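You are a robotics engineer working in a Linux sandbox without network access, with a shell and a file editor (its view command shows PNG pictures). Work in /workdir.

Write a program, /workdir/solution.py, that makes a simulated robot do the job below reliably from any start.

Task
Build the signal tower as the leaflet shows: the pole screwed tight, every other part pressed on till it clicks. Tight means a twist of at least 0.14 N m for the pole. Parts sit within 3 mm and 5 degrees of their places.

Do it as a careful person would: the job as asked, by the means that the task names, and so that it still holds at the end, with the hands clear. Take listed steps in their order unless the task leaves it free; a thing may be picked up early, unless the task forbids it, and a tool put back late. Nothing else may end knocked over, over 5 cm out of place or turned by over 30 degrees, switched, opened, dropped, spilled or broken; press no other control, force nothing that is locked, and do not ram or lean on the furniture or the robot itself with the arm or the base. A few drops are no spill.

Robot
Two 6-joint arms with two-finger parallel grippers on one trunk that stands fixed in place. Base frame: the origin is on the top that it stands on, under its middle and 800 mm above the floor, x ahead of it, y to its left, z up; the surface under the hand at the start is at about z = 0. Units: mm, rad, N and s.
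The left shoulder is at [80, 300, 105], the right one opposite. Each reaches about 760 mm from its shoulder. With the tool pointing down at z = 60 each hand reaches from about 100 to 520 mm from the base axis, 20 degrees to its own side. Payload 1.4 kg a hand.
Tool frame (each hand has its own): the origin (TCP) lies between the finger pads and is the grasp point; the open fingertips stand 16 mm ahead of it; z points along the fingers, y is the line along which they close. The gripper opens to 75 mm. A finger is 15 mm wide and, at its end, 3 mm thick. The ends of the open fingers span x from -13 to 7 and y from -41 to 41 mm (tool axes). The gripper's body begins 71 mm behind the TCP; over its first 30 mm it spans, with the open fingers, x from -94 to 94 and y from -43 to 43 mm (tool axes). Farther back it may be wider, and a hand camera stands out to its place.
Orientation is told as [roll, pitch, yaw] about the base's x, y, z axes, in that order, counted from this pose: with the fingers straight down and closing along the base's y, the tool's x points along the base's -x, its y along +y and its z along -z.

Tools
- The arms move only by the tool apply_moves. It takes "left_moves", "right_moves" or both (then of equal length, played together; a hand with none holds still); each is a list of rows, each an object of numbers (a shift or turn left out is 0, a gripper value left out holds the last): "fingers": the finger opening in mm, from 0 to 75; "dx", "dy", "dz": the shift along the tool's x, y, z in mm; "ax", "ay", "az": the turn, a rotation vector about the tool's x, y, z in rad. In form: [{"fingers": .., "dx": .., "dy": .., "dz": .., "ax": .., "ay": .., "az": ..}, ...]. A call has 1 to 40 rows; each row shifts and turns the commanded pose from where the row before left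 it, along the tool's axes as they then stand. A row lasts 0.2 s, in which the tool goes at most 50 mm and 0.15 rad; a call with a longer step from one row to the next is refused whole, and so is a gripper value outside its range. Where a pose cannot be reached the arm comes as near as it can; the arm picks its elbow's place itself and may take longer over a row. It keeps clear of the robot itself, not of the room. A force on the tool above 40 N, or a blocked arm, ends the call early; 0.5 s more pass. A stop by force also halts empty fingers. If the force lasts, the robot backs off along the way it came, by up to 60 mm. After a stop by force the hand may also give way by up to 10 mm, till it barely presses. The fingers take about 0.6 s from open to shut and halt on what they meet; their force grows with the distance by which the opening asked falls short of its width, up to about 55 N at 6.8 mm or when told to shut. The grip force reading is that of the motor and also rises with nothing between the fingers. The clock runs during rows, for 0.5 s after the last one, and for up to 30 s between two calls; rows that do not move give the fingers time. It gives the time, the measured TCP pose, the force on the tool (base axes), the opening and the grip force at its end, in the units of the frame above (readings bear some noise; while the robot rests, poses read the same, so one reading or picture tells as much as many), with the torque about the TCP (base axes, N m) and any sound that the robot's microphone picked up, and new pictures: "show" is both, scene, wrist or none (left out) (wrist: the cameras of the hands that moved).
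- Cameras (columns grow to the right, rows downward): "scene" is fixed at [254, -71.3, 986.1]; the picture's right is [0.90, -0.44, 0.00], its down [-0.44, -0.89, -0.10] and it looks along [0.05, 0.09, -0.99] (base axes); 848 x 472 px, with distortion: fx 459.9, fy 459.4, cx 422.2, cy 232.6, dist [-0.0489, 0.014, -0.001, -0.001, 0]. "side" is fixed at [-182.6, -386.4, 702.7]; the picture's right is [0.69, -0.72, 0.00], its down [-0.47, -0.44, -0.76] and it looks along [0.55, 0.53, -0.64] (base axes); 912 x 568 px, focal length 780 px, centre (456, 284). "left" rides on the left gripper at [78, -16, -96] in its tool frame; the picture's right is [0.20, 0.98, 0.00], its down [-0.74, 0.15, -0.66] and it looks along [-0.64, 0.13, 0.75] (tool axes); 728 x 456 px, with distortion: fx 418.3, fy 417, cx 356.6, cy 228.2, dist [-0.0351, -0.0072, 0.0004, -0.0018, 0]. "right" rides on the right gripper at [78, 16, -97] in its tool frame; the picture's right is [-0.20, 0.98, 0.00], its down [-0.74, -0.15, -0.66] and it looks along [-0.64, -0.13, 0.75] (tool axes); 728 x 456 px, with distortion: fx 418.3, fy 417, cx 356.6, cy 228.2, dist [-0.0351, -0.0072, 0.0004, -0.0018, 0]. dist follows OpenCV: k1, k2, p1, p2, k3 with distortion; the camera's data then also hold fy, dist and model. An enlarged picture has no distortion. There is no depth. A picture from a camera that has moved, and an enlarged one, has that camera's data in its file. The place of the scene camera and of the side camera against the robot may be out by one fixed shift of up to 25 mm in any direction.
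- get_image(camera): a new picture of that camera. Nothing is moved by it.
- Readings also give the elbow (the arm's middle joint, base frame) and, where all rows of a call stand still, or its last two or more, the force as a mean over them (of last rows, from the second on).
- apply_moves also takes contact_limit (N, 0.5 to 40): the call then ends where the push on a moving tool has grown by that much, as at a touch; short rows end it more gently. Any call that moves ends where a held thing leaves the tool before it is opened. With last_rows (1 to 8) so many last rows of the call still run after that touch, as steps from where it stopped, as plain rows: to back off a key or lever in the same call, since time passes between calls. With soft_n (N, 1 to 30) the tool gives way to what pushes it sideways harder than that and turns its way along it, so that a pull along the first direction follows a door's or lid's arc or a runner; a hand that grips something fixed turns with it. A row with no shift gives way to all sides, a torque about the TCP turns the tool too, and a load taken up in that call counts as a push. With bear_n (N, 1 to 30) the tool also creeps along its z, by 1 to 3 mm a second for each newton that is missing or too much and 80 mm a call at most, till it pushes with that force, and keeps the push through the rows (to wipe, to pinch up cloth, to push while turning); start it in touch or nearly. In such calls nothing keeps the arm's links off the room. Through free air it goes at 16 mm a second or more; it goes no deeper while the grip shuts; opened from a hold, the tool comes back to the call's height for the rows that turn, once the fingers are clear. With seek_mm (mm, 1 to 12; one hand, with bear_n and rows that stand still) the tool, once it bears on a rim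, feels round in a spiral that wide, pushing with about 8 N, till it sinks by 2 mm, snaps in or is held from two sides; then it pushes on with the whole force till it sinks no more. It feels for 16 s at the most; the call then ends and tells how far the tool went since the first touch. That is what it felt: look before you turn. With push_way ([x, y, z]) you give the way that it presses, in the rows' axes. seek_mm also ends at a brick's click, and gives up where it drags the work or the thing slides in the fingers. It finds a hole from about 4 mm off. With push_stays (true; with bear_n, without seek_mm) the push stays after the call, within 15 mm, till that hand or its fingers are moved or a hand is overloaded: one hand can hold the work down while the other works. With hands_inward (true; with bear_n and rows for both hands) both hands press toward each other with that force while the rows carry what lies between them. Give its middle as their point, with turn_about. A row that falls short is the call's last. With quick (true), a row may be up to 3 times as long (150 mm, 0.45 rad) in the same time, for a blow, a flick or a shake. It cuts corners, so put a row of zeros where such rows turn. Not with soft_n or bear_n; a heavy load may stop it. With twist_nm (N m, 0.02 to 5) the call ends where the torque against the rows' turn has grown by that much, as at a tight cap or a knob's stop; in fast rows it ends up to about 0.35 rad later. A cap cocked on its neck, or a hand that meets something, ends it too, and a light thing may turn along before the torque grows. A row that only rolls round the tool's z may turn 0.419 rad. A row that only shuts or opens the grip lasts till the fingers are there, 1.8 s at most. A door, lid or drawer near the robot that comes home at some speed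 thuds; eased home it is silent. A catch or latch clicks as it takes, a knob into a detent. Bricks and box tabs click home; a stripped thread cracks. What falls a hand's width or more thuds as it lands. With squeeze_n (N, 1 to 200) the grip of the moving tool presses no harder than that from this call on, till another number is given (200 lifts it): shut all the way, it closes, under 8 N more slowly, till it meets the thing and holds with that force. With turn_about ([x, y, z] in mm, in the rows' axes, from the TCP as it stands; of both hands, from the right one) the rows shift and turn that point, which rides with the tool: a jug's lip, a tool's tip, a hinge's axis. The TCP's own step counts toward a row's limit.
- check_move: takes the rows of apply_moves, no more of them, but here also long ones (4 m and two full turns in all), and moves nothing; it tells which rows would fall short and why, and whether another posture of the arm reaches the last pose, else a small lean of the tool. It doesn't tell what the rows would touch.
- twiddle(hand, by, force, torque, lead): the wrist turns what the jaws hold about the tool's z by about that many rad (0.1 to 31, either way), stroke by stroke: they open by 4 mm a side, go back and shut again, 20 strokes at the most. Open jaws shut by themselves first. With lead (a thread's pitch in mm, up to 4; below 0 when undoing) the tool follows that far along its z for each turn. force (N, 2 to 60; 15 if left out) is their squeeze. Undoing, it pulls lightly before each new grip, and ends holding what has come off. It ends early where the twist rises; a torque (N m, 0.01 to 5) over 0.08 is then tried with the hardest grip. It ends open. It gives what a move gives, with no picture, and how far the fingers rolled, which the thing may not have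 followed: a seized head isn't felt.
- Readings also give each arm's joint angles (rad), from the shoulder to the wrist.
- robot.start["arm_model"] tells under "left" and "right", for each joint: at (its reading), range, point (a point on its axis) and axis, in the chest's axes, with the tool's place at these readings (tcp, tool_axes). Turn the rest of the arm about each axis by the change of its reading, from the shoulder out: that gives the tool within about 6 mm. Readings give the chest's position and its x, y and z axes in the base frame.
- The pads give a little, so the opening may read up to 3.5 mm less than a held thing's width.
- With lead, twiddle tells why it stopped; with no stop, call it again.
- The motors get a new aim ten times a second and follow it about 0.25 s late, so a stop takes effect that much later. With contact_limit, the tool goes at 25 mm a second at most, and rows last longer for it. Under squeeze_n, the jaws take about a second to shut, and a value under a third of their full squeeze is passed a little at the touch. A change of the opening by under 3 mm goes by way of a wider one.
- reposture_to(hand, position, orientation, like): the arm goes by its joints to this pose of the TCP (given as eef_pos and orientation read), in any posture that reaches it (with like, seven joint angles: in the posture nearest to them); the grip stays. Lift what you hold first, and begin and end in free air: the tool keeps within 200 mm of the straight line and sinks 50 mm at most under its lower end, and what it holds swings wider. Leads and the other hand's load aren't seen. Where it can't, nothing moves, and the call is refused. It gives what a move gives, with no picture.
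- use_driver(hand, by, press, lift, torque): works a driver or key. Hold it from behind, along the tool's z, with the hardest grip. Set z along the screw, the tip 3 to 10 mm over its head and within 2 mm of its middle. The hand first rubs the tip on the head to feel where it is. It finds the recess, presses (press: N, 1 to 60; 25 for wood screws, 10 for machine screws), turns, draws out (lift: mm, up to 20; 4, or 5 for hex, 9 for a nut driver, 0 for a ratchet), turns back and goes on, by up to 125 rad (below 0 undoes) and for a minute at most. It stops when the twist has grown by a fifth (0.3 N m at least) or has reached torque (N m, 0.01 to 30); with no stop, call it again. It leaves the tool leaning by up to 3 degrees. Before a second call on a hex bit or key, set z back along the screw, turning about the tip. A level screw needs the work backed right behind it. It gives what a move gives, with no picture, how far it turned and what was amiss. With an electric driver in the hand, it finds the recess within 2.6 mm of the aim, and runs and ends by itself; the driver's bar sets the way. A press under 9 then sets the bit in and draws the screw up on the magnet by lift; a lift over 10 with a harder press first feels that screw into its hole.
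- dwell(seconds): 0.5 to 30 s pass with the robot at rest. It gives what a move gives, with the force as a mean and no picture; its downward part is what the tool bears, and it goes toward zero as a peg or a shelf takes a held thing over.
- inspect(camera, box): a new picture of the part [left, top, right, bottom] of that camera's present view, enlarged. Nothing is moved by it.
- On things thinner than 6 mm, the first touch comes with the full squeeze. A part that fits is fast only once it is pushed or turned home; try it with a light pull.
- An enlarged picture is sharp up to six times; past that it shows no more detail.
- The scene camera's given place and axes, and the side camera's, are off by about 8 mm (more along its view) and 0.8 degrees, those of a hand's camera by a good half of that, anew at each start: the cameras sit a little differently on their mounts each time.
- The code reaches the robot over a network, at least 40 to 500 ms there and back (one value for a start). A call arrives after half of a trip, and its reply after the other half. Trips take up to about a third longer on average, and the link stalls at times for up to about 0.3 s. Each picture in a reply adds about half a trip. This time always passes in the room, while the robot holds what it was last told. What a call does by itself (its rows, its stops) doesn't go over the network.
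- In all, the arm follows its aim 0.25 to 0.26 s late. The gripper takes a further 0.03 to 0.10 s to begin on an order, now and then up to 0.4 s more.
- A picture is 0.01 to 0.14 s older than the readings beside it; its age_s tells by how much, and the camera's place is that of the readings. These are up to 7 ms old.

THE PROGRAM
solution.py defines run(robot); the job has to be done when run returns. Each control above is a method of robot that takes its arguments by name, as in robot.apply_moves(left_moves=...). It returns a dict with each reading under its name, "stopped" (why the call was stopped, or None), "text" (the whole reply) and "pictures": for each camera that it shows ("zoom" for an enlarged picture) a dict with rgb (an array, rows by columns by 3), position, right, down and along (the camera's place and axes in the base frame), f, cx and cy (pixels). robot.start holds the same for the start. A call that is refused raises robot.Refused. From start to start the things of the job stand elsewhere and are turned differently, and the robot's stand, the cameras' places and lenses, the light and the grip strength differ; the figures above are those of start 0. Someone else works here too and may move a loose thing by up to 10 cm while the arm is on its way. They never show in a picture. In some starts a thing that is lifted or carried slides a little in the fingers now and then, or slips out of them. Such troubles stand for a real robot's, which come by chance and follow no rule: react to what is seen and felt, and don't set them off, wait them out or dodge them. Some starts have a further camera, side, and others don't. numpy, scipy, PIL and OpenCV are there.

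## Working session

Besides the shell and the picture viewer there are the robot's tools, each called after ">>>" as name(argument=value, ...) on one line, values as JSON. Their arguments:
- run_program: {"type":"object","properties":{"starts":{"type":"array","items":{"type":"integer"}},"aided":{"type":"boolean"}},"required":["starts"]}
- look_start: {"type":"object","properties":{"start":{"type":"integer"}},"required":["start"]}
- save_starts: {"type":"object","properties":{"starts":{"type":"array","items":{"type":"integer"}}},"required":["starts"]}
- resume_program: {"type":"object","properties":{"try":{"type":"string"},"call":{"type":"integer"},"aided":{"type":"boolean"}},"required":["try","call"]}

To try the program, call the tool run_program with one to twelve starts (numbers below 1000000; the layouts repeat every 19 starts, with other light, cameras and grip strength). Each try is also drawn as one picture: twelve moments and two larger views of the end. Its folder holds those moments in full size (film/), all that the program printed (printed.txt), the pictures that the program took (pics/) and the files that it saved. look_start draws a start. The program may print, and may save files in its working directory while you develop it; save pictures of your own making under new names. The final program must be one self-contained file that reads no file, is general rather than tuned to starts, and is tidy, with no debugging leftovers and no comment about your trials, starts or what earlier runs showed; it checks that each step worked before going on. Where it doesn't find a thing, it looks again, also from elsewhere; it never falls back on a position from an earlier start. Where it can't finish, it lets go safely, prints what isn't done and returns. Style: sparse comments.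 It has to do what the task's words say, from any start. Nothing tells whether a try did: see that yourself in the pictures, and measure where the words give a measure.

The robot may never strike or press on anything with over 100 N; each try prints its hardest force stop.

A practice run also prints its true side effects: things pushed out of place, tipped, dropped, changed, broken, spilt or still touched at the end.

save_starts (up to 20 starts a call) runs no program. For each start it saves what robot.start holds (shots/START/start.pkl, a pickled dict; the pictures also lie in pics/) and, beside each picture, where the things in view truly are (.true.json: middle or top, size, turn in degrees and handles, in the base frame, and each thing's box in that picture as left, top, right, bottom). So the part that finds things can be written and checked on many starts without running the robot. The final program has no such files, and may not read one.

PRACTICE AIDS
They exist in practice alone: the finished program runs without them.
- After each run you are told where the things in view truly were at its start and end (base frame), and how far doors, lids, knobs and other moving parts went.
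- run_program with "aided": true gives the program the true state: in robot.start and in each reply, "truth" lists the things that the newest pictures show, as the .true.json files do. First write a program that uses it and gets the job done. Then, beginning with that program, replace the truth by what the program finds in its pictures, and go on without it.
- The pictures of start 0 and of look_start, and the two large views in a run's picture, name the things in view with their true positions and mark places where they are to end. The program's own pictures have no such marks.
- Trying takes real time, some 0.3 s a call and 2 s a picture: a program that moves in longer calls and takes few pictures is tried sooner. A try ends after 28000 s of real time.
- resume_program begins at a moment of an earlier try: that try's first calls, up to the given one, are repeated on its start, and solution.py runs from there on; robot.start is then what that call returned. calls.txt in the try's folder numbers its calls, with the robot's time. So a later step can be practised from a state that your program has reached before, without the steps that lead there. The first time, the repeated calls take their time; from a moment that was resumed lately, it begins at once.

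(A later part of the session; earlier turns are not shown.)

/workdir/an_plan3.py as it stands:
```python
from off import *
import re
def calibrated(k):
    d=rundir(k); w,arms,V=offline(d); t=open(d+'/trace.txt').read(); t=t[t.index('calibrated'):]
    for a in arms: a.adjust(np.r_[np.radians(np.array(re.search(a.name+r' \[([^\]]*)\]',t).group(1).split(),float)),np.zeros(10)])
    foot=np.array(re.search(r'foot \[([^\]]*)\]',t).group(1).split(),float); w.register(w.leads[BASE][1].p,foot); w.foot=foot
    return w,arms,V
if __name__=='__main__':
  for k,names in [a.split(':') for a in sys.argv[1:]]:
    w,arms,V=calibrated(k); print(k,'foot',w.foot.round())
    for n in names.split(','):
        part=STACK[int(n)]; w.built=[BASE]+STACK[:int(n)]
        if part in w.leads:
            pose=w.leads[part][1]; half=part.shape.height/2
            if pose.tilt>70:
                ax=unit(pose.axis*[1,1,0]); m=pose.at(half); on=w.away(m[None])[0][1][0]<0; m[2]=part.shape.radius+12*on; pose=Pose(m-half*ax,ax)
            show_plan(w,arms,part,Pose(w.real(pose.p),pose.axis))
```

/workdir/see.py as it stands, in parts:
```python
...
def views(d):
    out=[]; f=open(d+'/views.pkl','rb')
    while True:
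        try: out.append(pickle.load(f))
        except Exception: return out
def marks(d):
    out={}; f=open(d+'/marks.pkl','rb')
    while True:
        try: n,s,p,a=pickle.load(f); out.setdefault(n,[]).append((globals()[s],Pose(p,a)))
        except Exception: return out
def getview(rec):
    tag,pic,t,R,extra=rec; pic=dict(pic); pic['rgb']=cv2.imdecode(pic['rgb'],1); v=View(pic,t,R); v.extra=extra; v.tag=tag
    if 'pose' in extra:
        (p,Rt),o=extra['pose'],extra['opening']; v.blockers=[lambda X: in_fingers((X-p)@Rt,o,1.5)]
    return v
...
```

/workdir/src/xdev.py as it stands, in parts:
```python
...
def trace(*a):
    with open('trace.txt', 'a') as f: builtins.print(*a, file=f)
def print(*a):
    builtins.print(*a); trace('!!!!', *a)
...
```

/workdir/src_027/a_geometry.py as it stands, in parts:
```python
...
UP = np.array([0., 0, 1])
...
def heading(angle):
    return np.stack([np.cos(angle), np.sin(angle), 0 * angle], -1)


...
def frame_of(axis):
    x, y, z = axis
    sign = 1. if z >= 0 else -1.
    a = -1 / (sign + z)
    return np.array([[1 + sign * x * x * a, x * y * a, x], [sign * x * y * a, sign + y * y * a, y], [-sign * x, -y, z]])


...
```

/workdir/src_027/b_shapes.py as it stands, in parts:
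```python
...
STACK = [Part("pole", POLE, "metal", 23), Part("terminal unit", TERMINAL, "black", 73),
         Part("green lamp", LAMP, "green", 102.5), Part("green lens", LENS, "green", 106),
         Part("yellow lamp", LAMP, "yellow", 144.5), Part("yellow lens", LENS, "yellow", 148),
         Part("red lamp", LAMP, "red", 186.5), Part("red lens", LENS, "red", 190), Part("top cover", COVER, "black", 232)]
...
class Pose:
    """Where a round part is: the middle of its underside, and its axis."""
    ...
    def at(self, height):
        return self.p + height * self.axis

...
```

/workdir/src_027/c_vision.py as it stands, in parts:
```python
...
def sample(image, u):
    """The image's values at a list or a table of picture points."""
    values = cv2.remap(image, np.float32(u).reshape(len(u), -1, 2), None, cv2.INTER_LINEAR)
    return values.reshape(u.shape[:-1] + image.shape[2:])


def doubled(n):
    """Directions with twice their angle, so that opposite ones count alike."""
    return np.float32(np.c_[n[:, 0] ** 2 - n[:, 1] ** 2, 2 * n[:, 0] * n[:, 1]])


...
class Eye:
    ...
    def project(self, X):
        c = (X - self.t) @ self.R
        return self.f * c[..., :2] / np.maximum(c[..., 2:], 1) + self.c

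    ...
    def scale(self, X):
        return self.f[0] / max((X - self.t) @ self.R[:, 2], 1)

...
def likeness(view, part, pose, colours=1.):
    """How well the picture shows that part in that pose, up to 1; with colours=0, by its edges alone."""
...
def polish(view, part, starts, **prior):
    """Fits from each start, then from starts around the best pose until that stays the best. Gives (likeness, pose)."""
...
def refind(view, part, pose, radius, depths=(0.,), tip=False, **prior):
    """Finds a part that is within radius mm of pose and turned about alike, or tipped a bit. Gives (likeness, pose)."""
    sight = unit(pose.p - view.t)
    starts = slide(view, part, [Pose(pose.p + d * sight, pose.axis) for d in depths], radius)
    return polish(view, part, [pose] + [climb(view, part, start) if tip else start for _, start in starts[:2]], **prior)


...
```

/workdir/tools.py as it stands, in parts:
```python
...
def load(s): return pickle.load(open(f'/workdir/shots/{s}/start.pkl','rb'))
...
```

```bash
cd /workdir; export OMP_NUM_THREADS=1 OPENBLAS_NUM_THREADS=1; sed -n 610,627p runs/030_start41/trace.txt | sed -E 's/ +/ /g' | cut -c1-200; sed -n 815,820p runs/030_start41/trace.txt | sed -E 's/ +/ /g' | cut -c1-200; python see.py r30_41 117 122 123 124 132 140 -c 2 -z .9 -p
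```

```text
 survey view 120 7s foot [252.3 -3.4 0. ] leaflet [481. -4. 0.] gain (1.013-0.011j)
 foot 0.86 [255 -3] 0 | top cover 0.95 [224 138] 23
 #727 1708s r inspect<locate [238. -46. 300.5] lag [ 10 -2 3 -3 5 -11] F [-0.7, -1.2, -1.1] Mz 0.04 op 74.7 0.0 
 view 121 search top cover 4.2s [(0.25, 47), (0.24, 50), (0.22, 33), (0.22, 64), (0.14, 66)]
 view 121 refind top cover 2.1s [11.2 11.8 28.8] turned 12.4 edges 0.27 like -0.04
 inspect top cover None truth (array([218., 139., 21.]), 180)
 #730 1726s r make_way<inspect [ 61.3 -620.3 228.9] lag [ -5 -16 17 -14 -7 4] F [0.3, -0.7, 0.8] Mz 0.03 op 74.7 0.0 
 #732 1735s l inspect<locate [248.4 157.9 93.8] lag [-7 -1 19 -8 -7 -5] F [-0.1, 0.1, -0.3] Mz 0.03 op 74.8 0.1 
 view 122 search top cover 3.2s [(0.87, 46), (0.85, 46), (0.82, 53), (0.78, 179), (0.78, 179)]
 view 122 refind top cover 1.5s [-7. -2.1 -4.6] turned 17.9 edges 0.79 like 0.79
 #735 1750s l inspect<locate [234.9 151.3 117.6] lag [ 5 0 13 -9 -9 10] F [1.3, -0.3, 0.2] Mz 0.0 op 74.8 0.1 
 view 123 search top cover 3.1s [(1.01, 15), (1.01, 8), (0.97, 14), (0.95, 16), (0.9, 19)]
 view 123 refind top cover 1.0s [ 6. 12.5 -25.1] turned 37.4 edges 0.96 like 0.96
 #738 1766s l make_way<inspect [ 68.2 623.7 222.4] lag [ -1 -10 -8 -10 11 -3] F [0.2, 0.0, -0.1] Mz -0.01 op 74.8 0.0 
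 #740 1777s r inspect<locate [244.8 126.6 96.1] lag [-3 24 -3 7 5 4] F [1.0, 1.7, 1.0] Mz -0.04 op 74.7 0.0 
 view 124 search top cover 3.6s [(0.83, 30), (0.79, 179), (0.76, 15), (0.68, 177), (0.63, 52)]
 view 124 refind top cover 1.1s [6.5 0.4 4.9] turned 2.5 edges 0.79 like 0.78
 inspect top cover (array([220.6, 141.2, 23. ]), 5, array([-3.6, 2.9, -0.4])) truth (array([218., 139., 21.]), 180)
 survey view 131 8s foot [258. -2.1 0. ] leaflet [481. -4. 0.] gain (1.013-0.012j)
 foot 0.78 [254 0] 1 | top cover 0.96 [389 50] 10
 #935 2167s l inspect<locate [362.2 69.5 87.9] lag [-5 9 9 -8 10 1] F [0.9, -0.1, 0.9] Mz 0.0 op 74.8 0.2 
 view 132 search top cover 3.7s [(0.89, 0), (0.87, 1), (0.76, 178), (0.75, 178), (0.7, 34)]
 view 132 refind top cover 1.1s [ 0.1 -0.2 -8.6] turned 6.7 edges 0.73 like 0.73
 inspect top cover (array([391.7, 49.4, 9.5]), 0, array([ 3.1, -0.8, -9.2])) truth (array([388., 49., 9.]), 180)
```

View /workdir/v/see.png

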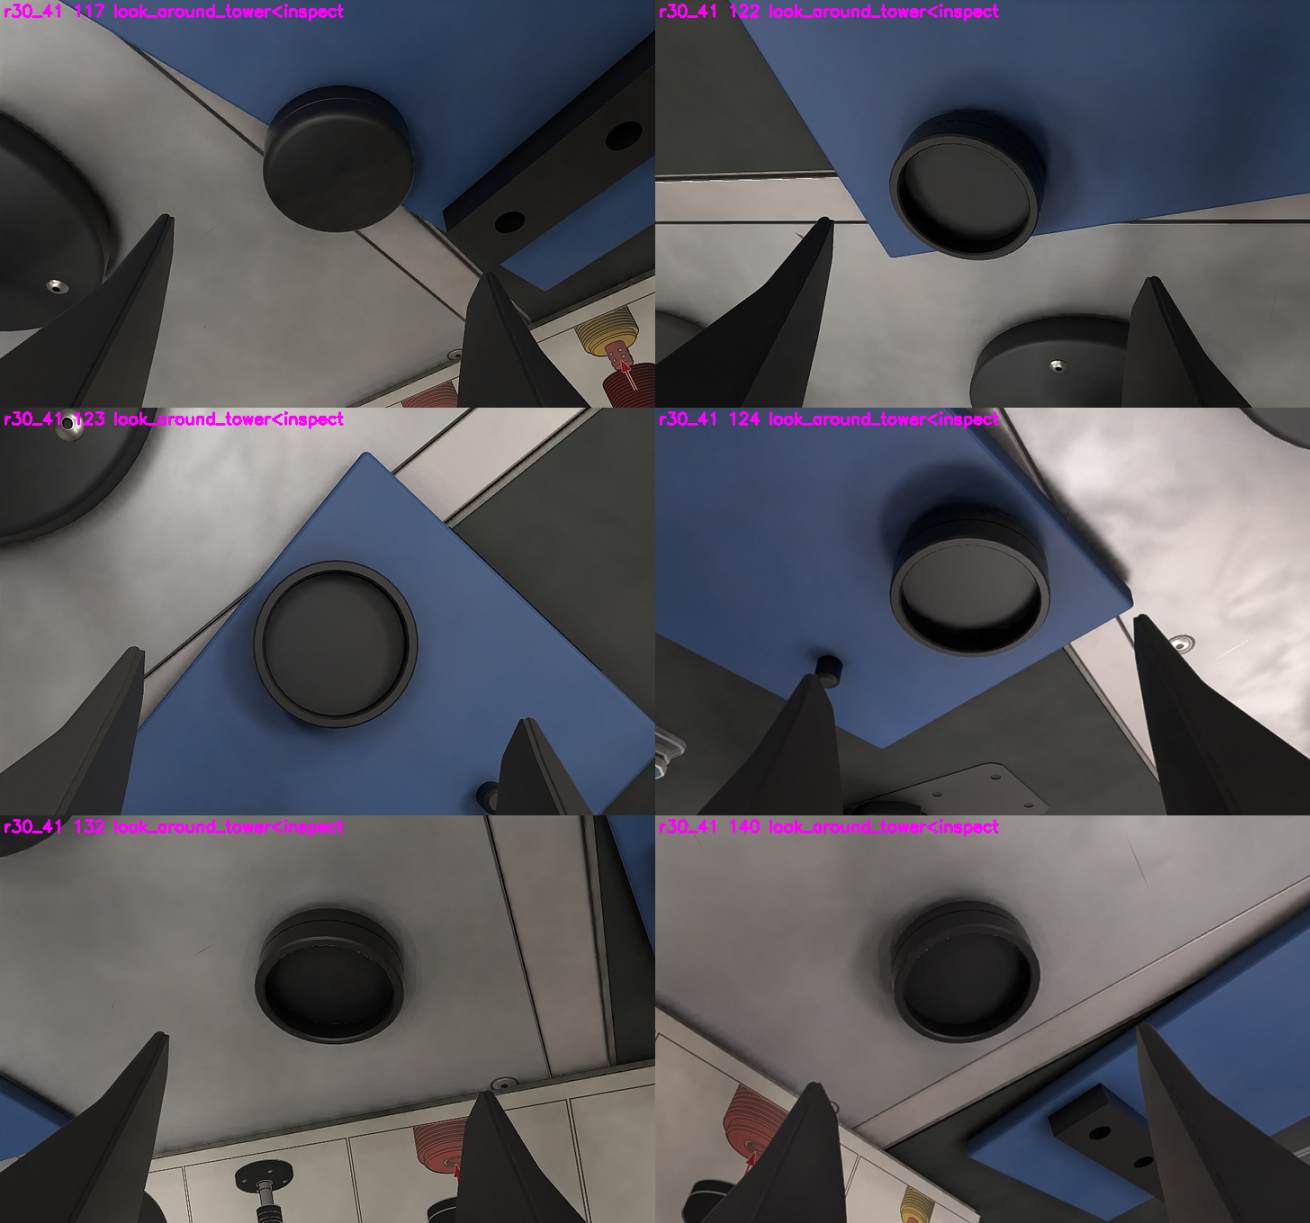

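```bash
cd /workdir; cat lib.py | head -40; cat off.py; cat an_cover.py | head -40; cat an_flip.py | head -40; ls runs | tail -40 | tr '\n' ' '
```

```text
import glob
for f in sorted(glob.glob('/workdir/src/[a-w]_*.py')): exec(compile(open(f).read(),f,'exec'),globals())
from tools import *
np.set_printoptions(precision=2,suppress=True,linewidth=170)
def draw(view,shape,pose,im=None,col=(0,255,255),z=1,step=None):
    im=cv2.resize(view.rgb,None,fx=z,fy=z,interpolation=cv2.INTER_CUBIC) if im is None else im
    X,T=view.outline(shape,pose,step or max(.5,5/view.scale(pose.p)/z)); X=X[view.sees(X)]
    for u in view.project(X):
        x,y=np.round((u+.5)*z-.5).astype(int); im[max(y,0):y+2,max(x,0):x+2]=col
    return im
from see import *
def offline(d, n=0):
    s=int(d.split('start')[1])
    class Rb: start=load(s%19)
    arms=[Arm(Rb,'left'),Arm(Rb,'right')]; w=World(arms)
    V=views(d); v=getview(V[n]); w.update(v,STACK)
    return w,arms,V
def slant(h): return round(float(np.degrees(np.arctan2(h.axis[0], -h.axis[2]))), 1)
def show_plan(w,arms,part,pose):
    try: arm,hold,q,st=plan_grasp(w,arms,part,pose,[])
    except Setback as e: print(part.name,e); return
    print(part.name, pose.at(part.shape.height/2).round(), round(pose.tilt), arm.name,'slant',slant(hold),hold.p,'q',np.degrees(q).round(),'pick',best_grasps(w,arm,part,pose,hold)[0],'mount',mounting_costs(w,arm,part,hold)[0],st and ('staging',st.p,st.axis))
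    return arm,hold,q,st
from see import *
for d in sorted(glob.glob('runs/025_start*'))+glob.glob('runs/021_*'):
    V=views(d); c=[(i,v[4]) for i,v in enumerate(V) if v[4].get('held') and v[4]['held'][0]=='top cover']
    if not c: continue
    i,e=c[-1]; _,p,a=e['held']
    tips=[((np.array(k)-p)@a).round(1) for k in ([7,0,16],[-6,0,16])]
    t=open(d+'/trace.txt').read().split('\n'); n=[k for k,l in enumerate(t) if 'HOME top cover' in l][0]
    print(d,i,e['arm'],p.round(1),tips,'opening',e['opening'])
    k=max(j for j in range(n) if 'target' in t[j]); z0=float(t[k].split('[')[1].split(']')[0].split()[2])
    print('    ',[(round(float(l.split('[')[1].split(']')[0].split()[2])-z0,1),l.split('F [')[1].split(']')[0].split()[-1]) for l in t[k+1:n]])
from an_plan3 import *
import time
w,arms,V=calibrated('27_16'); print(w.foot)
def lay(shape,xy,axis): axis=np.array(axis,float); return Pose(np.r_[xy,resting_height(shape,axis)]-shape.height/2*axis,axis)
for n,xy,axis in [(5,(127,-261),-UP),(5,(148,-220),heading(np.array(2.2))),(0,(143,288),heading(np.array(-1.6))),(8,(350,80),-UP),(1,(350,80),-UP),(2,(350,80),-UP),(0,(350,80),-UP),(8,(350,80),heading(np.array(1.)))]:
    part=STACK[n]; w.built=[BASE]+STACK[:n]; pose=lay(part.shape,xy,axis)
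    for k in range(3):
        t=time.time(); o=show_plan(w,arms,part,pose)
        if not o or o[3] is None: break
        print('     put cost',best_grasps(w,o[0],part,o[3],o[1])[0], f'{time.time()-t:.1f}s'); pose=o[3]
    print()
022_start12 022_start13 022_start14 022_start15 022_start16 022_start17 022_start18 022_start5 022_start8 022_start9 023_start16 024_start16 025_start10 025_start11 025_start12 025_start13 025_start15 025_start16 025_start17 025_start18 025_start9 026_start16 027_start1 027_start10 027_start16 027_start2 027_start4 027_start5 027_start6 027_start8 027_start9 028_start16 029_start16 030_start38 030_start41 030_start45 030_start49 030_start50 030_start52 030_start54 
```

```bash
cd /workdir; export OMP_NUM_THREADS=1 OPENBLAS_NUM_THREADS=1; cat > an_hollow.py <<'E'
from see import *
import re
# collect inspect groups (views, result, truth) of every part from traces
def groups(d):
    out=[]; cur=[]
    for l in open(d+'/trace.txt'):
        m=re.match(r'\s+view (\d+) search (.*?) [\d.]+s',l)
        if m: cur.append(int(m.group(1)))
        m=re.match(r'\s+inspect ([a-z ]+?) (None|\(array\(\[([^\]]*)\]\), (\d+)).* truth (None|\(array\(\[([^\]]*)\]\), (\d+))',l)
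        if m:
            f=lambda s: s and np.array(s.split(','),float)
            out.append(dict(run=d,name=m.group(1),views=cur,found=f(m.group(3)),tilt=m.group(4) and int(m.group(4)),truth=f(m.group(6)),ttilt=m.group(7) and int(m.group(7)))); cur=[]
    return out
if __name__=='__main__':
    data=[]
    for d in sorted(glob.glob('runs/02[2-9]_*')+glob.glob('runs/030_*')):
        try: G=[g for g in groups(d) if g['name']=='top cover' and g['found'] is not None]
        except Exception as e: continue
        if not G: continue
        V=views(d)
        for g in G: g['recs']=[V[n] for n in g['views']]; data.append(g); print(d,g['views'],g['found'],g['tilt'],g['truth'],g['ttilt'])
    pickle.dump(data,open('cover_groups.pkl','wb'))
E
python an_hollow.py
```

```text
runs/025_start11 [95] [337.2 181.   16.2] 2 [333. 182.  21.] 0
runs/025_start12 [102, 103] [230.8 383.   15.9] 21 [231. 385.  17.] 21
runs/025_start13 [92] [236.7 192.4  13.2] 20 [233. 193.  17.] 20
runs/025_start15 [99] [249.9 155.4  16.6] 2 [243. 157.  21.] 0
runs/025_start17 [91, 92] [307.4 196.1  18.1] 2 [307. 197.  21.] 0
runs/025_start18 [107, 108] [272.7 335.4  20.7] 4 [275. 335.  22.] 3
runs/027_start1 [90] [233.4 146.4  12.2] 21 [233. 150.  17.] 20
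runs/027_start10 [98] [296.9 322.8  18. ] 3 [296. 324.  21.] 0
runs/027_start2 [88, 89] [328.1 306.4  19.4] 2 [329. 307.  21.] 0
runs/027_start4 [92] [273.8 284.8  16.7] 2 [270. 286.  21.] 0
runs/027_start5 [96, 97, 98] [208.  284.1  18. ] 27 [208. 284.  18.] 24
runs/027_start5 [101] [398.2 181.5   6.3] 1 [391. 176.   9.] 0
runs/027_start6 [89, 90] [195.3 196.6  18.4] 1 [193. 195.  21.] 0
runs/027_start8 [90, 91] [383.7 265.1  18.1] 2 [386. 264.  21.] 0
runs/027_start9 [98] [272.5 251.6  19. ] 3 [267. 253.  22.] 3
runs/030_start38 [93, 94, 95] [251.6 326.5  19.9] 2 [252. 327.  21.] 0
runs/030_start41 [117] [330.4 133.6  16.1] 2 [325. 135.  21.] 0
runs/030_start41 [122, 123, 124] [220.6 141.2  23. ] 5 [218. 139.  21.] 180
runs/030_start41 [132] [391.7  49.4   9.5] 0 [388.  49.   9.] 180
runs/030_start41 [140, 141, 142] [395.5  59.8   9.8] 1 [392.  59.   9.] 179
runs/030_start41 [150, 151] [394.6  60.8   9. ] 0 [392.  60.   9.] 180
runs/030_start41 [159, 160] [377.5 -61.5  10.3] 1 [374. -60.   9.] 180
runs/030_start45 [134] [215.6 210.6  14. ] 22 [213. 214.  17.] 21
runs/030_start49 [114] [335.8 181.   15.8] 2 [333. 182.  21.] 0
runs/030_start49 [119, 120] [341.4 203.8  17.6] 1 [335. 202.  21.] 0
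runs/030_start52 [155, 156, 157] [208.  172.2  20.8] 3 [206. 172.  21.] 0
runs/030_start54 [218, 219] [211.1 224.   19.5] 2 [210. 224.  21.] 0
```

```bash
cd /workdir; export OMP_NUM_THREADS=1 OPENBLAS_NUM_THREADS=1; cat > an_hollow2.py <<'E'
from see import *
data=pickle.load(open('cover_groups.pkl','rb')); part=STACK[-1]
ims=[]
for g in data:
    M=marks(g['run'])
    for n,rec in zip(g['views'],g['recs']):
        v=getview(rec)
        up=max((polish(v,part,[p]) for s,p in M[n] if p.tilt<60),key=lambda f:f[0],default=None)
        if g['tilt']<8: up=refind(v,part,Pose(g['found']-8.5*UP,UP),10,tilt_spread=2.)
        if up is None: continue
        p=up[1]; flip=Pose(p.at(17),-p.axis); s2,flip=polish(v,part,[flip])
        F=frame_of(p.axis); out=heading(np.arange(0,6.28,.1))@F.T
        rs=[]
        for r in (15,17,19,20,21.3,22.5):
            u,nn=v.trace(p.at(17)+r*out,np.cross(p.axis,out))
            rs.append((sample(v.grain,u)*doubled(nn)).sum(1).mean())
        X=np.vstack([p.at(17)+r*out for r in (12,14,16,18,20,21)])
        c=sample(v.contrast[...,0],v.project(X))
        print(g['run'][5:],n,g['ttilt'],f'up {likeness(v,part,p):.2f} flip {likeness(v,part,flip):.2f} {flip.tilt:.0f}',np.array(rs),'rough',np.array([np.mean(c/(c+k)) for k in (.003,.01,.03,.1)]), 'scale',round(v.scale(p.p),1))
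E
python an_hollow2.py
```

```text
025_start11 95 0 up 0.80 flip 0.59 180 [-0.01  0.01  0.03  0.02  0.03  0.46] rough [0.42 0.19 0.08 0.02] scale 3.1
025_start12 102 21 up 0.85 flip 0.57 144 [-0.    0.12  0.23  0.26  0.23  0.28] rough [0.51 0.31 0.19 0.11] scale 3.1
025_start12 103 21 up 0.79 flip 0.55 157 [0.06 0.06 0.03 0.06 0.01 0.2 ] rough [0.48 0.24 0.1  0.03] scale 3.3
025_start13 92 20 up 0.80 flip 0.58 160 [ 0.   -0.02  0.01  0.01  0.04  0.22] rough [0.4  0.18 0.07 0.02] scale 3.1
025_start15 99 0 up 0.84 flip 0.66 173 [-0.01  0.    0.    0.05  0.02  0.26] rough [0.44 0.2  0.08 0.03] scale 3.3
025_start17 91 0 up 0.83 flip 0.62 173 [-0.02 -0.03 -0.04 -0.05 -0.05  0.21] rough [0.43 0.2  0.08 0.03] scale 3.3
025_start17 92 0 up 0.84 flip 0.64 171 [0.01 0.   0.01 0.03 0.05 0.4 ] rough [0.44 0.2  0.08 0.03] scale 3.3
025_start18 107 3 up 0.83 flip 0.58 176 [ 0.   -0.04 -0.03 -0.   -0.    0.41] rough [0.41 0.19 0.07 0.02] scale 3.2
025_start18 108 3 up 0.86 flip 0.64 171 [-0.01 -0.01 -0.02 -0.03 -0.02  0.28] rough [0.41 0.19 0.07 0.02] scale 3.3
027_start1 90 20 up 0.76 flip 0.60 162 [ 0.03  0.02 -0.02  0.01  0.23  0.72] rough [0.45 0.23 0.1  0.04] scale 3.3
027_start10 98 0 up 0.72 flip 0.55 173 [-0.01 -0.03 -0.02  0.01 -0.03  0.25] rough [0.43 0.2  0.08 0.03] scale 3.2
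027_start2 88 0 up 0.76 flip 0.59 173 [-0.01 -0.03 -0.05 -0.03 -0.01  0.29] rough [0.42 0.19 0.08 0.03] scale 3.2
027_start2 89 0 up 0.81 flip 0.60 172 [ 0.01 -0.01 -0.01 -0.02  0.01  0.29] rough [0.39 0.17 0.07 0.02] scale 3.3
027_start4 92 0 up 0.84 flip 0.65 173 [-0.   -0.01  0.01  0.02  0.06  0.5 ] rough [0.42 0.2  0.08 0.03] scale 3.2
027_start5 96 24 up 0.79 flip 0.53 128 [0.2  0.33 0.18 0.2  0.18 0.33] rough [0.58 0.37 0.23 0.13] scale 3.2
027_start5 97 24 up 0.91 flip 0.61 141 [0.03 0.05 0.03 0.02 0.19 0.36] rough [0.49 0.25 0.11 0.04] scale 3.1
027_start5 98 24 up 0.71 flip 0.54 156 [0.04 0.02 0.01 0.02 0.03 0.42] rough [0.42 0.2  0.08 0.03] scale 3.2
027_start5 101 0 up 0.78 flip 0.60 176 [0.05 0.04 0.05 0.07 0.23 0.66] rough [0.47 0.24 0.1  0.04] scale 3.2
027_start6 89 0 up 0.83 flip 0.65 171 [-0.07 -0.07 -0.05 -0.07 -0.03  0.36] rough [0.46 0.22 0.09 0.03] scale 3.1
027_start6 90 0 up 0.84 flip 0.65 171 [0.02 0.03 0.03 0.01 0.02 0.39] rough [0.44 0.21 0.09 0.03] scale 3.3
027_start8 90 0 up 0.80 flip 0.63 173 [ 0.03 -0.01  0.   -0.03 -0.03  0.36] rough [0.42 0.19 0.08 0.03] scale 3.1
027_start8 91 0 up 0.83 flip 0.62 172 [-0.01  0.01  0.01  0.01 -0.01  0.43] rough [0.4  0.18 0.07 0.02] scale 3.3
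027_start9 98 3 up 0.83 flip 0.57 176 [-0.08 -0.05 -0.05 -0.06 -0.05  0.35] rough [0.47 0.23 0.1  0.03] scale 3.3
030_start38 93 0 up 0.77 flip 0.57 174 [-0.03 -0.03 -0.03 -0.05 -0.05  0.17] rough [0.47 0.23 0.1  0.03] scale 3.2
030_start38 94 0 up 0.82 flip 0.64 171 [-0.02 -0.    0.01  0.    0.06  0.39] rough [0.41 0.18 0.07 0.02] scale 3.3
030_start38 95 0 up 0.68 flip 0.54 179 [0.2  0.19 0.18 0.18 0.32 0.45] rough [0.58 0.36 0.2  0.09] scale 3.3
030_start41 117 0 up 0.83 flip 0.59 180 [0.01 0.02 0.01 0.03 0.01 0.27] rough [0.41 0.19 0.07 0.02] scale 3.2
030_start41 122 180 up 0.83 flip 0.82 179 [0.17 0.14 0.12 0.45 0.57 0.56] rough [0.66 0.54 0.44 0.33] scale 3.3
030_start41 123 180 up 0.97 flip 0.94 173 [0.18 0.31 0.62 0.71 0.88 0.27] rough [0.62 0.48 0.38 0.28] scale 3.5
030_start41 124 180 up 0.80 flip 0.83 179 [0.2  0.12 0.11 0.14 0.51 0.75] rough [0.61 0.45 0.34 0.24] scale 3.4
030_start41 132 180 up 0.85 flip 0.79 178 [0.11 0.13 0.14 0.45 0.66 0.37] rough [0.75 0.56 0.39 0.25] scale 3.2
030_start41 140 179 up 0.80 flip 0.76 178 [0.21 0.24 0.22 0.4  0.55 0.54] rough [0.7  0.53 0.4  0.27] scale 3.1
030_start41 141 179 up 0.83 flip 0.77 179 [0.11 0.14 0.12 0.43 0.5  0.29] rough [0.65 0.51 0.4  0.29] scale 3.4
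030_start41 142 179 up 0.73 flip 0.74 178 [0.01 0.01 0.36 0.42 0.47 0.77] rough [0.77 0.62 0.49 0.35] scale 3.4
030_start41 150 180 up 0.74 flip 0.75 179 [0.08 0.13 0.38 0.47 0.38 0.7 ] rough [0.82 0.66 0.49 0.34] scale 3.4
030_start41 151 180 up 0.84 flip 0.78 178 [0.14 0.22 0.21 0.48 0.63 0.36] rough [0.73 0.55 0.38 0.24] scale 3.3
030_start41 159 180 up 0.77 flip 0.77 178 [0.1  0.15 0.24 0.43 0.57 0.57] rough [0.73 0.55 0.39 0.26] scale 3.3
030_start41 160 180 up 0.81 flip 0.76 179 [0.12 0.14 0.12 0.46 0.51 0.32] rough [0.66 0.51 0.4  0.3 ] scale 3.4
030_start45 134 21 up 0.78 flip 0.53 160 [-0.04 -0.01 -0.04 -0.02 -0.03  0.47] rough [0.35 0.16 0.06 0.02] scale 3.2
030_start49 114 0 up 0.81 flip 0.61 173 [-0.03 -0.02 -0.02 -0.02 -0.04  0.2 ] rough [0.44 0.2  0.08 0.03] scale 3.2
030_start49 119 0 up 0.73 flip 0.58 174 [0.01 0.02 0.02 0.01 0.03 0.4 ] rough [0.4  0.18 0.07 0.02] scale 3.3
030_start49 120 0 up 0.84 flip 0.59 178 [ 0.05 -0.01  0.09  0.08  0.11  0.53] rough [0.44 0.22 0.09 0.03] scale 3.4
030_start52 155 0 up 0.84 flip 0.65 171 [ 0.02 -0.01  0.03  0.01  0.01  0.25] rough [0.37 0.16 0.06 0.02] scale 3.2
030_start52 156 0 up 0.94 flip 0.66 170 [0.04 0.1  0.23 0.29 0.24 0.29] rough [0.51 0.3  0.17 0.09] scale 3.2
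030_start52 157 0 up 0.77 flip 0.55 178 [0.06 0.03 0.05 0.06 0.04 0.46] rough [0.4  0.18 0.07 0.02] scale 3.2
030_start54 218 0 up 0.80 flip 0.56 180 [-0.06 -0.02 -0.01 -0.02 -0.01  0.41] rough [0.46 0.22 0.09 0.03] scale 3.2
030_start54 219 0 up 0.84 flip 0.63 173 [ 0.01 -0.01  0.02 -0.01  0.    0.36] rough [0.41 0.19 0.07 0.02] scale 3.3
```

```bash
cd /workdir; grep -n '!!!!\|plan\|inspect \|HOME\|survey\|refused' runs/030_start50/trace.txt | grep -v '#' | sed -E 's/ +/ /g' | cut -c1-220 | tail -95 | head -75
```

```text
199: survey view 40 2s foot [390.4 137.8 0. ] leaflet [518. 94. 0.] gain (1.001+0.023j)
204: inspect terminal unit (array([334.8, 276.1, 31.3]), 0, array([-0.5, -0.9, 5.8])) truth (array([334., 276., 31.]), 0)
205: plan terminal unit 1.2s left slant -10.0 [ 3. 0. 21.7] q [ -5. 4. 121. 46. 1. 5.] pick [0.] mount [0.] None
225: HOME terminal unit left calls 3 latched True off [-0. 0.5 0.3] slant -9.8 q [-27. 20. 86. 64. 0. 2.]
231: survey view 47 3s foot [391. 137.2 0. ] leaflet [518. 94. 0.] gain (1.002+0.025j)
236: inspect green lamp (array([346.7, 396.7, 12.8]), 47, array([ 3.1, 15.1, -10.2])) truth (array([347., 398., 13.]), 48)
237: plan green lamp 1.7s left slant -40.0 [13.5 0. 26.1] q [ 6. 6. 123. 50. 7. -102.] pick [1.] mount [0.2] None
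252:!!!! putting on the green lamp: TEST DROP at [351. 381. 109.]
257: survey view 51 3s foot [391. 137.2 0. ] leaflet [518. 94. 0.] gain (1.002+0.025j)
262: inspect green lamp None truth (array([349., 431., 12.]), 90)
270: inspect green lamp (array([346.9, 431.6, 13.1]), 89, array([-0.1, 6.6, -1.5])) truth (array([349., 431., 12.]), 90)
271: plan green lamp 7.8s left slant 100.0 [-12.8 0. 8.9] q [ 10. 7. 123. 47. 11. -105.] pick [6.2] mount [inf] ('staging', array([186.6, 52.2, 8.4]), array([0.9, 0.5, 0. ]))
288: inspect green lamp (array([199.9, 60.4, 9.5]), 90, array([-0.1, 0.4, 1. ])) truth (array([197., 64., 8.]), 90)
289: plan green lamp 1.5s left slant -60.0 [16.2 0. 22. ] q [-35. 20. 117. 57. -27. 62.] pick [0.7] mount [0.9] None
308: HOME green lamp left calls 2 latched True off [ 1.6 -1.4 0.7] slant -59.8 q [-27. -21. 139. 2. 1. 1.]
314: survey view 63 3s foot [391.1 140.3 0. ] leaflet [518. 94. 0.] gain (1.015+0.024j)
319: inspect green lens (array([450. , 5.9, 27.4]), 1, array([ 4.1, -3.6, -3.1])) truth (array([446., 5., 24.]), 0)
320: plan green lens 1.3s left slant -20.0 [ 7.9 0. 26.6] q [-37. 41. 71. 49. -4. -9.] pick [0.1] mount [0.] None
333:!!!! putting on the green lens: TEST DROP at [362. 152. 201.]
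338: survey view 67 6s foot [391.1 140.3 0. ] leaflet [518. 94. 0.] gain (1.018+0.031j)
343: inspect green lens None truth (array([278., 177., 25.]), 90)
348: inspect green lens (array([277.4, 176.5, 25.7]), 91, array([-1.7, 2.1, -5. ])) truth (array([278., 177., 25.]), 90)
349: plan green lens 1.1s left slant -90.0 [23. 0. 10.] q [-20. 8. 118. 55. -15. -0.] pick [1.8] mount [6.8] None
356:!!!! putting on the green lens: the fingers met something
360: survey view 71 2s foot [391.1 140.3 0. ] leaflet [518. 94. 0.] gain (1.018+0.03j)
365: inspect green lens (array([278.6, 175.4, 25.5]), 90, array([ 1.9, -0.6, -5.2])) truth (array([278., 177., 25.]), 90)
366: plan green lens 1.0s right slant -90.0 [25. 0. 11.5] q [ 59. 47. 60. 58. 3. -79.] pick [2.8] mount [5.1] None
374:!!!! putting on the green lens: the fingers met something
378: survey view 74 3s foot [391.1 140.3 0. ] leaflet [518. 94. 0.] gain (1.018+0.03j)
387: inspect green lens (array([279.3, 177.1, 28.3]), 91, array([ 1.3, 2.2, -2.3])) truth (array([278., 177., 25.]), 90)
388: plan green lens 1.1s left slant -90.0 [23. 0. 10.] q [-37. 12. 113. 60. 14. 17.] pick [1.8] mount [6.8] None
398:!!!! putting on the green lens: it sits badly in the fingers
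401:!!!! putting on the green lens: it sits badly in the fingers
409: survey view 79 4s foot [391.1 140.3 0. ] leaflet [518. 94. 0.] gain (1.017+0.029j)
414: inspect green lens None truth (array([149., -8., 25.]), 90)
415:!!!! putting on the green lens: it is not in sight
419: survey view 81 4s foot [391.1 140.3 0. ] leaflet [518. 94. 0.] gain (1.017+0.029j)
427: inspect green lens (array([149.3, -8.5, 28.6]), 90, array([-4.8, 0.6, -4.1])) truth (array([149., -8., 25.]), 90)
428: plan green lens 0.8s left slant 40.0 [-14.8 0. 22.6] q [-64. -13. 152. -8. -18. 4.] pick [0.5] mount [2.3] None
449: HOME green lens left calls 3 latched True off [-0.6 0.8 -1.8] slant 40.2 q [ -3. 13. 104. 61. -40. 94.]
455: survey view 89 3s foot [388.5 139.6 0. ] leaflet [518. 94. 0.] gain (1.017+0.024j)
460: inspect yellow lamp (array([289.3, 342.8, 28.6]), 1, array([ 0.6, -3.7, 7. ])) truth (array([290., 343., 28.]), 0)
461: plan yellow lamp 1.8s left slant -30.0 [10.5 0. 28.2] q [ 5. -27. 146. 32. 12. 20.] pick [0.] mount [0.1] None
480: HOME yellow lamp left calls 2 latched True off [0.5 0.6 0.6] slant -31.4 q [-27. 0. 95. 53. 1. 2.]
486: survey view 96 4s foot [390. 138.2 0. ] leaflet [518. 94. 0.] gain (1.016+0.025j)
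491: inspect yellow lens (array([319.4, -74.7, 35.9]), 0, array([-2. , 0.8, 5.6])) truth (array([318., -75., 36.]), 0)
492: plan yellow lens 1.1s left slant -30.0 [11.5 0. 24.9] q [-61. 37. 76. 59. 29. 72.] pick [0.3] mount [0.1] None
505:!!!! putting on the yellow lens: TEST DROP at [320. -76. 84.]
510: survey view 100 4s foot [390. 138.2 0. ] leaflet [518. 94. 0.] gain (1.017+0.023j)
515: inspect yellow lens None truth (array([318., -75., 36.]), 0)
519: inspect yellow lens (array([321. , -76.1, 40.5]), 1, array([ 1.8, -1.8, 10.2])) truth (array([318., -75., 36.]), 0)
520: plan yellow lens 1.1s left slant -30.0 [11.5 0. 24.9] q [-54. 25. 95. 31. -9. -15.] pick [0.1] mount [0.1] None
539: HOME yellow lens left calls 3 latched True off [-0.1 -0.4 -0.6] slant -30.2 q [-26. 2. 93. 55. 1. 1.]
545: survey view 108 3s foot [391.1 140.3 0. ] leaflet [518. 94. 0.] gain (1.019+0.023j)
550: inspect red lamp (array([206.4, 281.2, 16.4]), 0, array([ 0. , 4.9, -5.6])) truth (array([207., 283., 16.]), 0)
551: plan red lamp 1.8s left slant -30.0 [12. 0. 30.8] q [ 12. -34. 149. 59. -29. -78.] pick [0.3] mount [0.1] None
566:!!!! putting on the red lamp: TEST DROP at [386. 143. 266.]
571: survey view 112 5s foot [391.1 140.3 0. ] leaflet [518. 94. 0.] gain (1.02+0.022j)
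579: inspect red lamp None truth (array([517., 381., 9.]), 90)
583: inspect red lamp (array([516.5, 384.3, 10.2]), 89, array([ 1.2, 3.2, -4.4])) truth (array([517., 381., 9.]), 90)
584: plan red lamp 6.3s left slant -90.0 [26. 0. 11.5] q [17. 47. 61. 71. 1. 81.] pick [49.7] mount [2.5] None
591:!!!! putting on the red lamp: the fingers met something
595: survey view 117 3s foot [391.1 140.3 0. ] leaflet [518. 94. 0.] gain (1.022+0.024j)
600: inspect red lamp (array([517.6, 383.5, 10.3]), 89, array([ 0.8, -0.5, -4.3])) truth (array([517., 381., 9.]), 90)
601: plan red lamp 7.3s left slant -90.0 [26. 0. 11.5] q [17. 32. 89. 44. -1. 82.] pick [53.5] mount [2.5] None
608:!!!! putting on the red lamp: the fingers met something
612: survey view 120 3s foot [391.1 140.3 0. ] leaflet [518. 94. 0.] gain (1.024+0.024j)
617: inspect red lamp (array([517.1, 382.6, 9.3]), 90, array([-0.9, -0.5, -5.3])) truth (array([517., 381., 9.]), 90)
618: plan red lamp 7.4s left slant -90.0 [26. 0. 11.5] q [17. 48. 61. 71. 0. 81.] pick [51.] mount [2.5] None
625:!!!! putting on the red lamp: the fingers met something
629: survey view 123 3s foot [391.1 140.3 0. ] leaflet [518. 94. 0.] gain (1.025+0.024j)
634: inspect red lamp (array([517.9, 383.4, 9.8]), 89, array([ 0.3, 1.1, -4.8])) truth (array([517., 381., 9.]), 90)
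635: plan red lamp 7.9s left slant 80.0 [-25.6 -0. 15.7] q [ 10. 46. 63. 72. -9. -91.] pick [57.7] mount [inf] ('staging', array([207.8, 193.4, 8.4]), array([-0.5, -0.9, 0. ]))
644:!!!! putting on the red lamp: the fingers met something
648: survey view 126 3s foot [391.1 140.3 0. ] leaflet [519. 94. 0.] gain (1.026+0.025j)
```

```bash
cd /workdir; export OMP_NUM_THREADS=1 OPENBLAS_NUM_THREADS=1; sed -n '349,356p;366,374p;388,401p;584,591p' runs/030_start50/trace.txt | sed -E 's/ +/ /g' | cut -c1-200; python see.py r30_50 112 115 116 118 69 70 -c 2 -z .8
```

```text
 plan green lens 1.1s left slant -90.0 [23. 0. 10.] q [-20. 8. 118. 55. -15. -0.] pick [1.8] mount [6.8] None
 #437 844s l approach<fetch [284.8 191.2 92.5] lag [ -4 -2 17 -12 8 -7] F [0.1, 0.6, 1.2] Mz -0.01 op 64.0 0.1 
 view 70 refind green lens 0.8s [ 1.7 -0.5 0.2] turned 0.3 edges 0.76 like 0.73
 #441 848s l pick<fetch [280.6 184.2 58.5] lag [-4 10 6 -5 9 7] F [-0.1, -0.2, 0.3] Mz 0.01 op 64.0 0.1 
 #442 850s l pick<fetch [278.4 179.9 41.6] lag [ -9 25 21 -32 7 15] F [-1.6, 2.9, 8.1] Mz 0.18 op 64.0 0.2 
 #443 852s l pick<fetch [278.4 179.8 41.6] lag [ -8 25 21 -32 6 14] F [-1.8, 3.3, 8.4] Mz 0.18 op 64.0 0.7 
 #444 853s l pick<fetch [278.4 179.8 41.5] lag [ -8 25 21 -31 6 14] F [-0.8, 3.2, 8.9] Mz 0.18 op 64.0 0.5 
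!!!! putting on the green lens: the fingers met something
 plan green lens 1.0s right slant -90.0 [25. 0. 11.5] q [ 59. 47. 60. 58. 3. -79.] pick [2.8] mount [5.1] None
 #460 892s l make_way<can_grasp [ 73.5 618.9 221. ] lag [ 8 -6 -14 -8 0 5] F [-0.6, 0.6, -0.8] Mz 0.0 op 75.0 0.1 
 #463 901s r approach<fetch [271.6 154.5 91.1] lag [ 1 12 -12 -11 1 -4] F [-1.9, -2.5, -0.5] Mz -0.02 op 63.9 0.1 
 view 73 refind green lens 1.3s [1.7 1.6 1.4] turned 1.4 edges 0.70 like 0.66
 #467 906s r pick<fetch [278.7 166. 62.5] lag [-6 20 0 -5 14 -1] F [-0.8, 0.3, 0.4] Mz 0.02 op 63.9 0.0 
 #468 908s r pick<fetch [278.6 172.4 47.2] lag [ 1 31 13 -25 11 -1] F [-1.9, -1.9, 5.6] Mz -0.31 op 63.7 0.2 
 #469 909s r pick<fetch [280.4 171.3 47. ] lag [ -4 34 1 -21 11 8] F [-1.8, -2.4, 4.3] Mz -0.27 op 63.7 0.0 
 #470 911s r pick<fetch [279.3 172.7 47.3] lag [ 0 28 -5 -28 9 9] F [-3.4, -4.6, 2.4] Mz -0.29 op 63.7 0.1 
!!!! putting on the green lens: the fingers met something
 plan green lens 1.1s left slant -90.0 [23. 0. 10.] q [-37. 12. 113. 60. 14. 17.] pick [1.8] mount [6.8] None
 #492 979s l approach<fetch [271.8 161.9 90.5] lag [ -2 10 -12 8 7 5] F [-1.0, 1.9, -0.9] Mz 0.01 op 63.9 0.0 
 view 77 refind green lens 1.0s [-1.1 -0.1 -1.1] turned 0.6 edges 0.68 like 0.65
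 #496 984s l pick<fetch [273.1 169.2 60.1] lag [ 1 8 9 -9 14 -4] F [-0.6, -0.4, -0.3] Mz 0.02 op 63.9 0.1 
 #497 986s l pick<fetch [275.2 174.8 36. ] lag [ 2 10 8 -6 15 -5] F [-0.1, -0.3, 0.7] Mz -0.02 op 63.9 0.0 
 #498 988s l pick<fetch [274.4 176.3 34.3] lag [ 1 5 4 -6 14 1] F [0.2, -1.0, 1.0] Mz 0.01 op 48.5 53.7 
 #499 989s l pick<fetch [274.4 176.4 34.3] lag [ 1 5 4 -5 14 1] F [-1.0, -0.5, 0.6] Mz 0.01 op 48.5 54.2 
 #501 991s l back_off<pick [274.3 176.4 74.1] lag [ 0 -10 -13 10 0 0] F [0.1, -1.0, -0.6] Mz 0.03 op 48.5 53.8 
 view 78 refind green lens 0.5s [-0.2 -0.3 0.6] turned 1.0 edges 0.76 like 0.74
 view 78 hold [-0.2 -0.3 1. ] slant -89.3 -> -90.3 y -0.2 edges 0.76
!!!! putting on the green lens: it sits badly in the fingers
 #503 994s l recover<persist [274.5 176.3 74.3] lag [ 0 -10 -12 9 1 1] F [-0.2, 0.2, -1.1] Mz 0.04 op 48.5 54.1 
 #505 996s l back_off<recover [274.6 176.4 113.8] lag [ 0 -12 -12 9 -1 1] F [0.1, -0.1, -0.8] Mz 0.03 op 48.5 54.1 
!!!! putting on the green lens: it sits badly in the fingers
 plan red lamp 6.3s left slant -90.0 [26. 0. 11.5] q [17. 47. 61. 71. 1. 81.] pick [49.7] mount [2.5] None
 #734 1490s l approach<fetch [514.3 394.6 79.7] lag [ -4 18 -21 14 7 6] F [-2.1, -0.3, 0.0] Mz -0.01 op 31.7 0.1 
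 view 116 refind red lamp 0.4s [ 0.2 -1.6 -0.2] turned 0.2 edges 0.87 like 0.82
 #738 1494s l pick<fetch [515.3 391.7 45.7] lag [-4 3 12 -9 9 7] F [0.6, 0.2, 0.2] Mz 0.02 op 31.7 0.0 
 #739 1496s l pick<fetch [515. 393.1 29.6] lag [ 1 24 16 -19 12 4] F [1.5, -0.3, 6.9] Mz 0.04 op 31.6 0.1 
 #740 1497s l pick<fetch [515.5 391.3 29.6] lag [ -3 27 12 -16 13 3] F [1.0, 0.0, 5.8] Mz 0.03 op 31.6 0.2 
 #741 1498s l pick<fetch [515.1 393. 29.6] lag [ 0 27 2 -16 13 0] F [-1.0, -0.4, 3.2] Mz -0.02 op 31.6 0.1 
!!!! putting on the red lamp: the fingers met something
```

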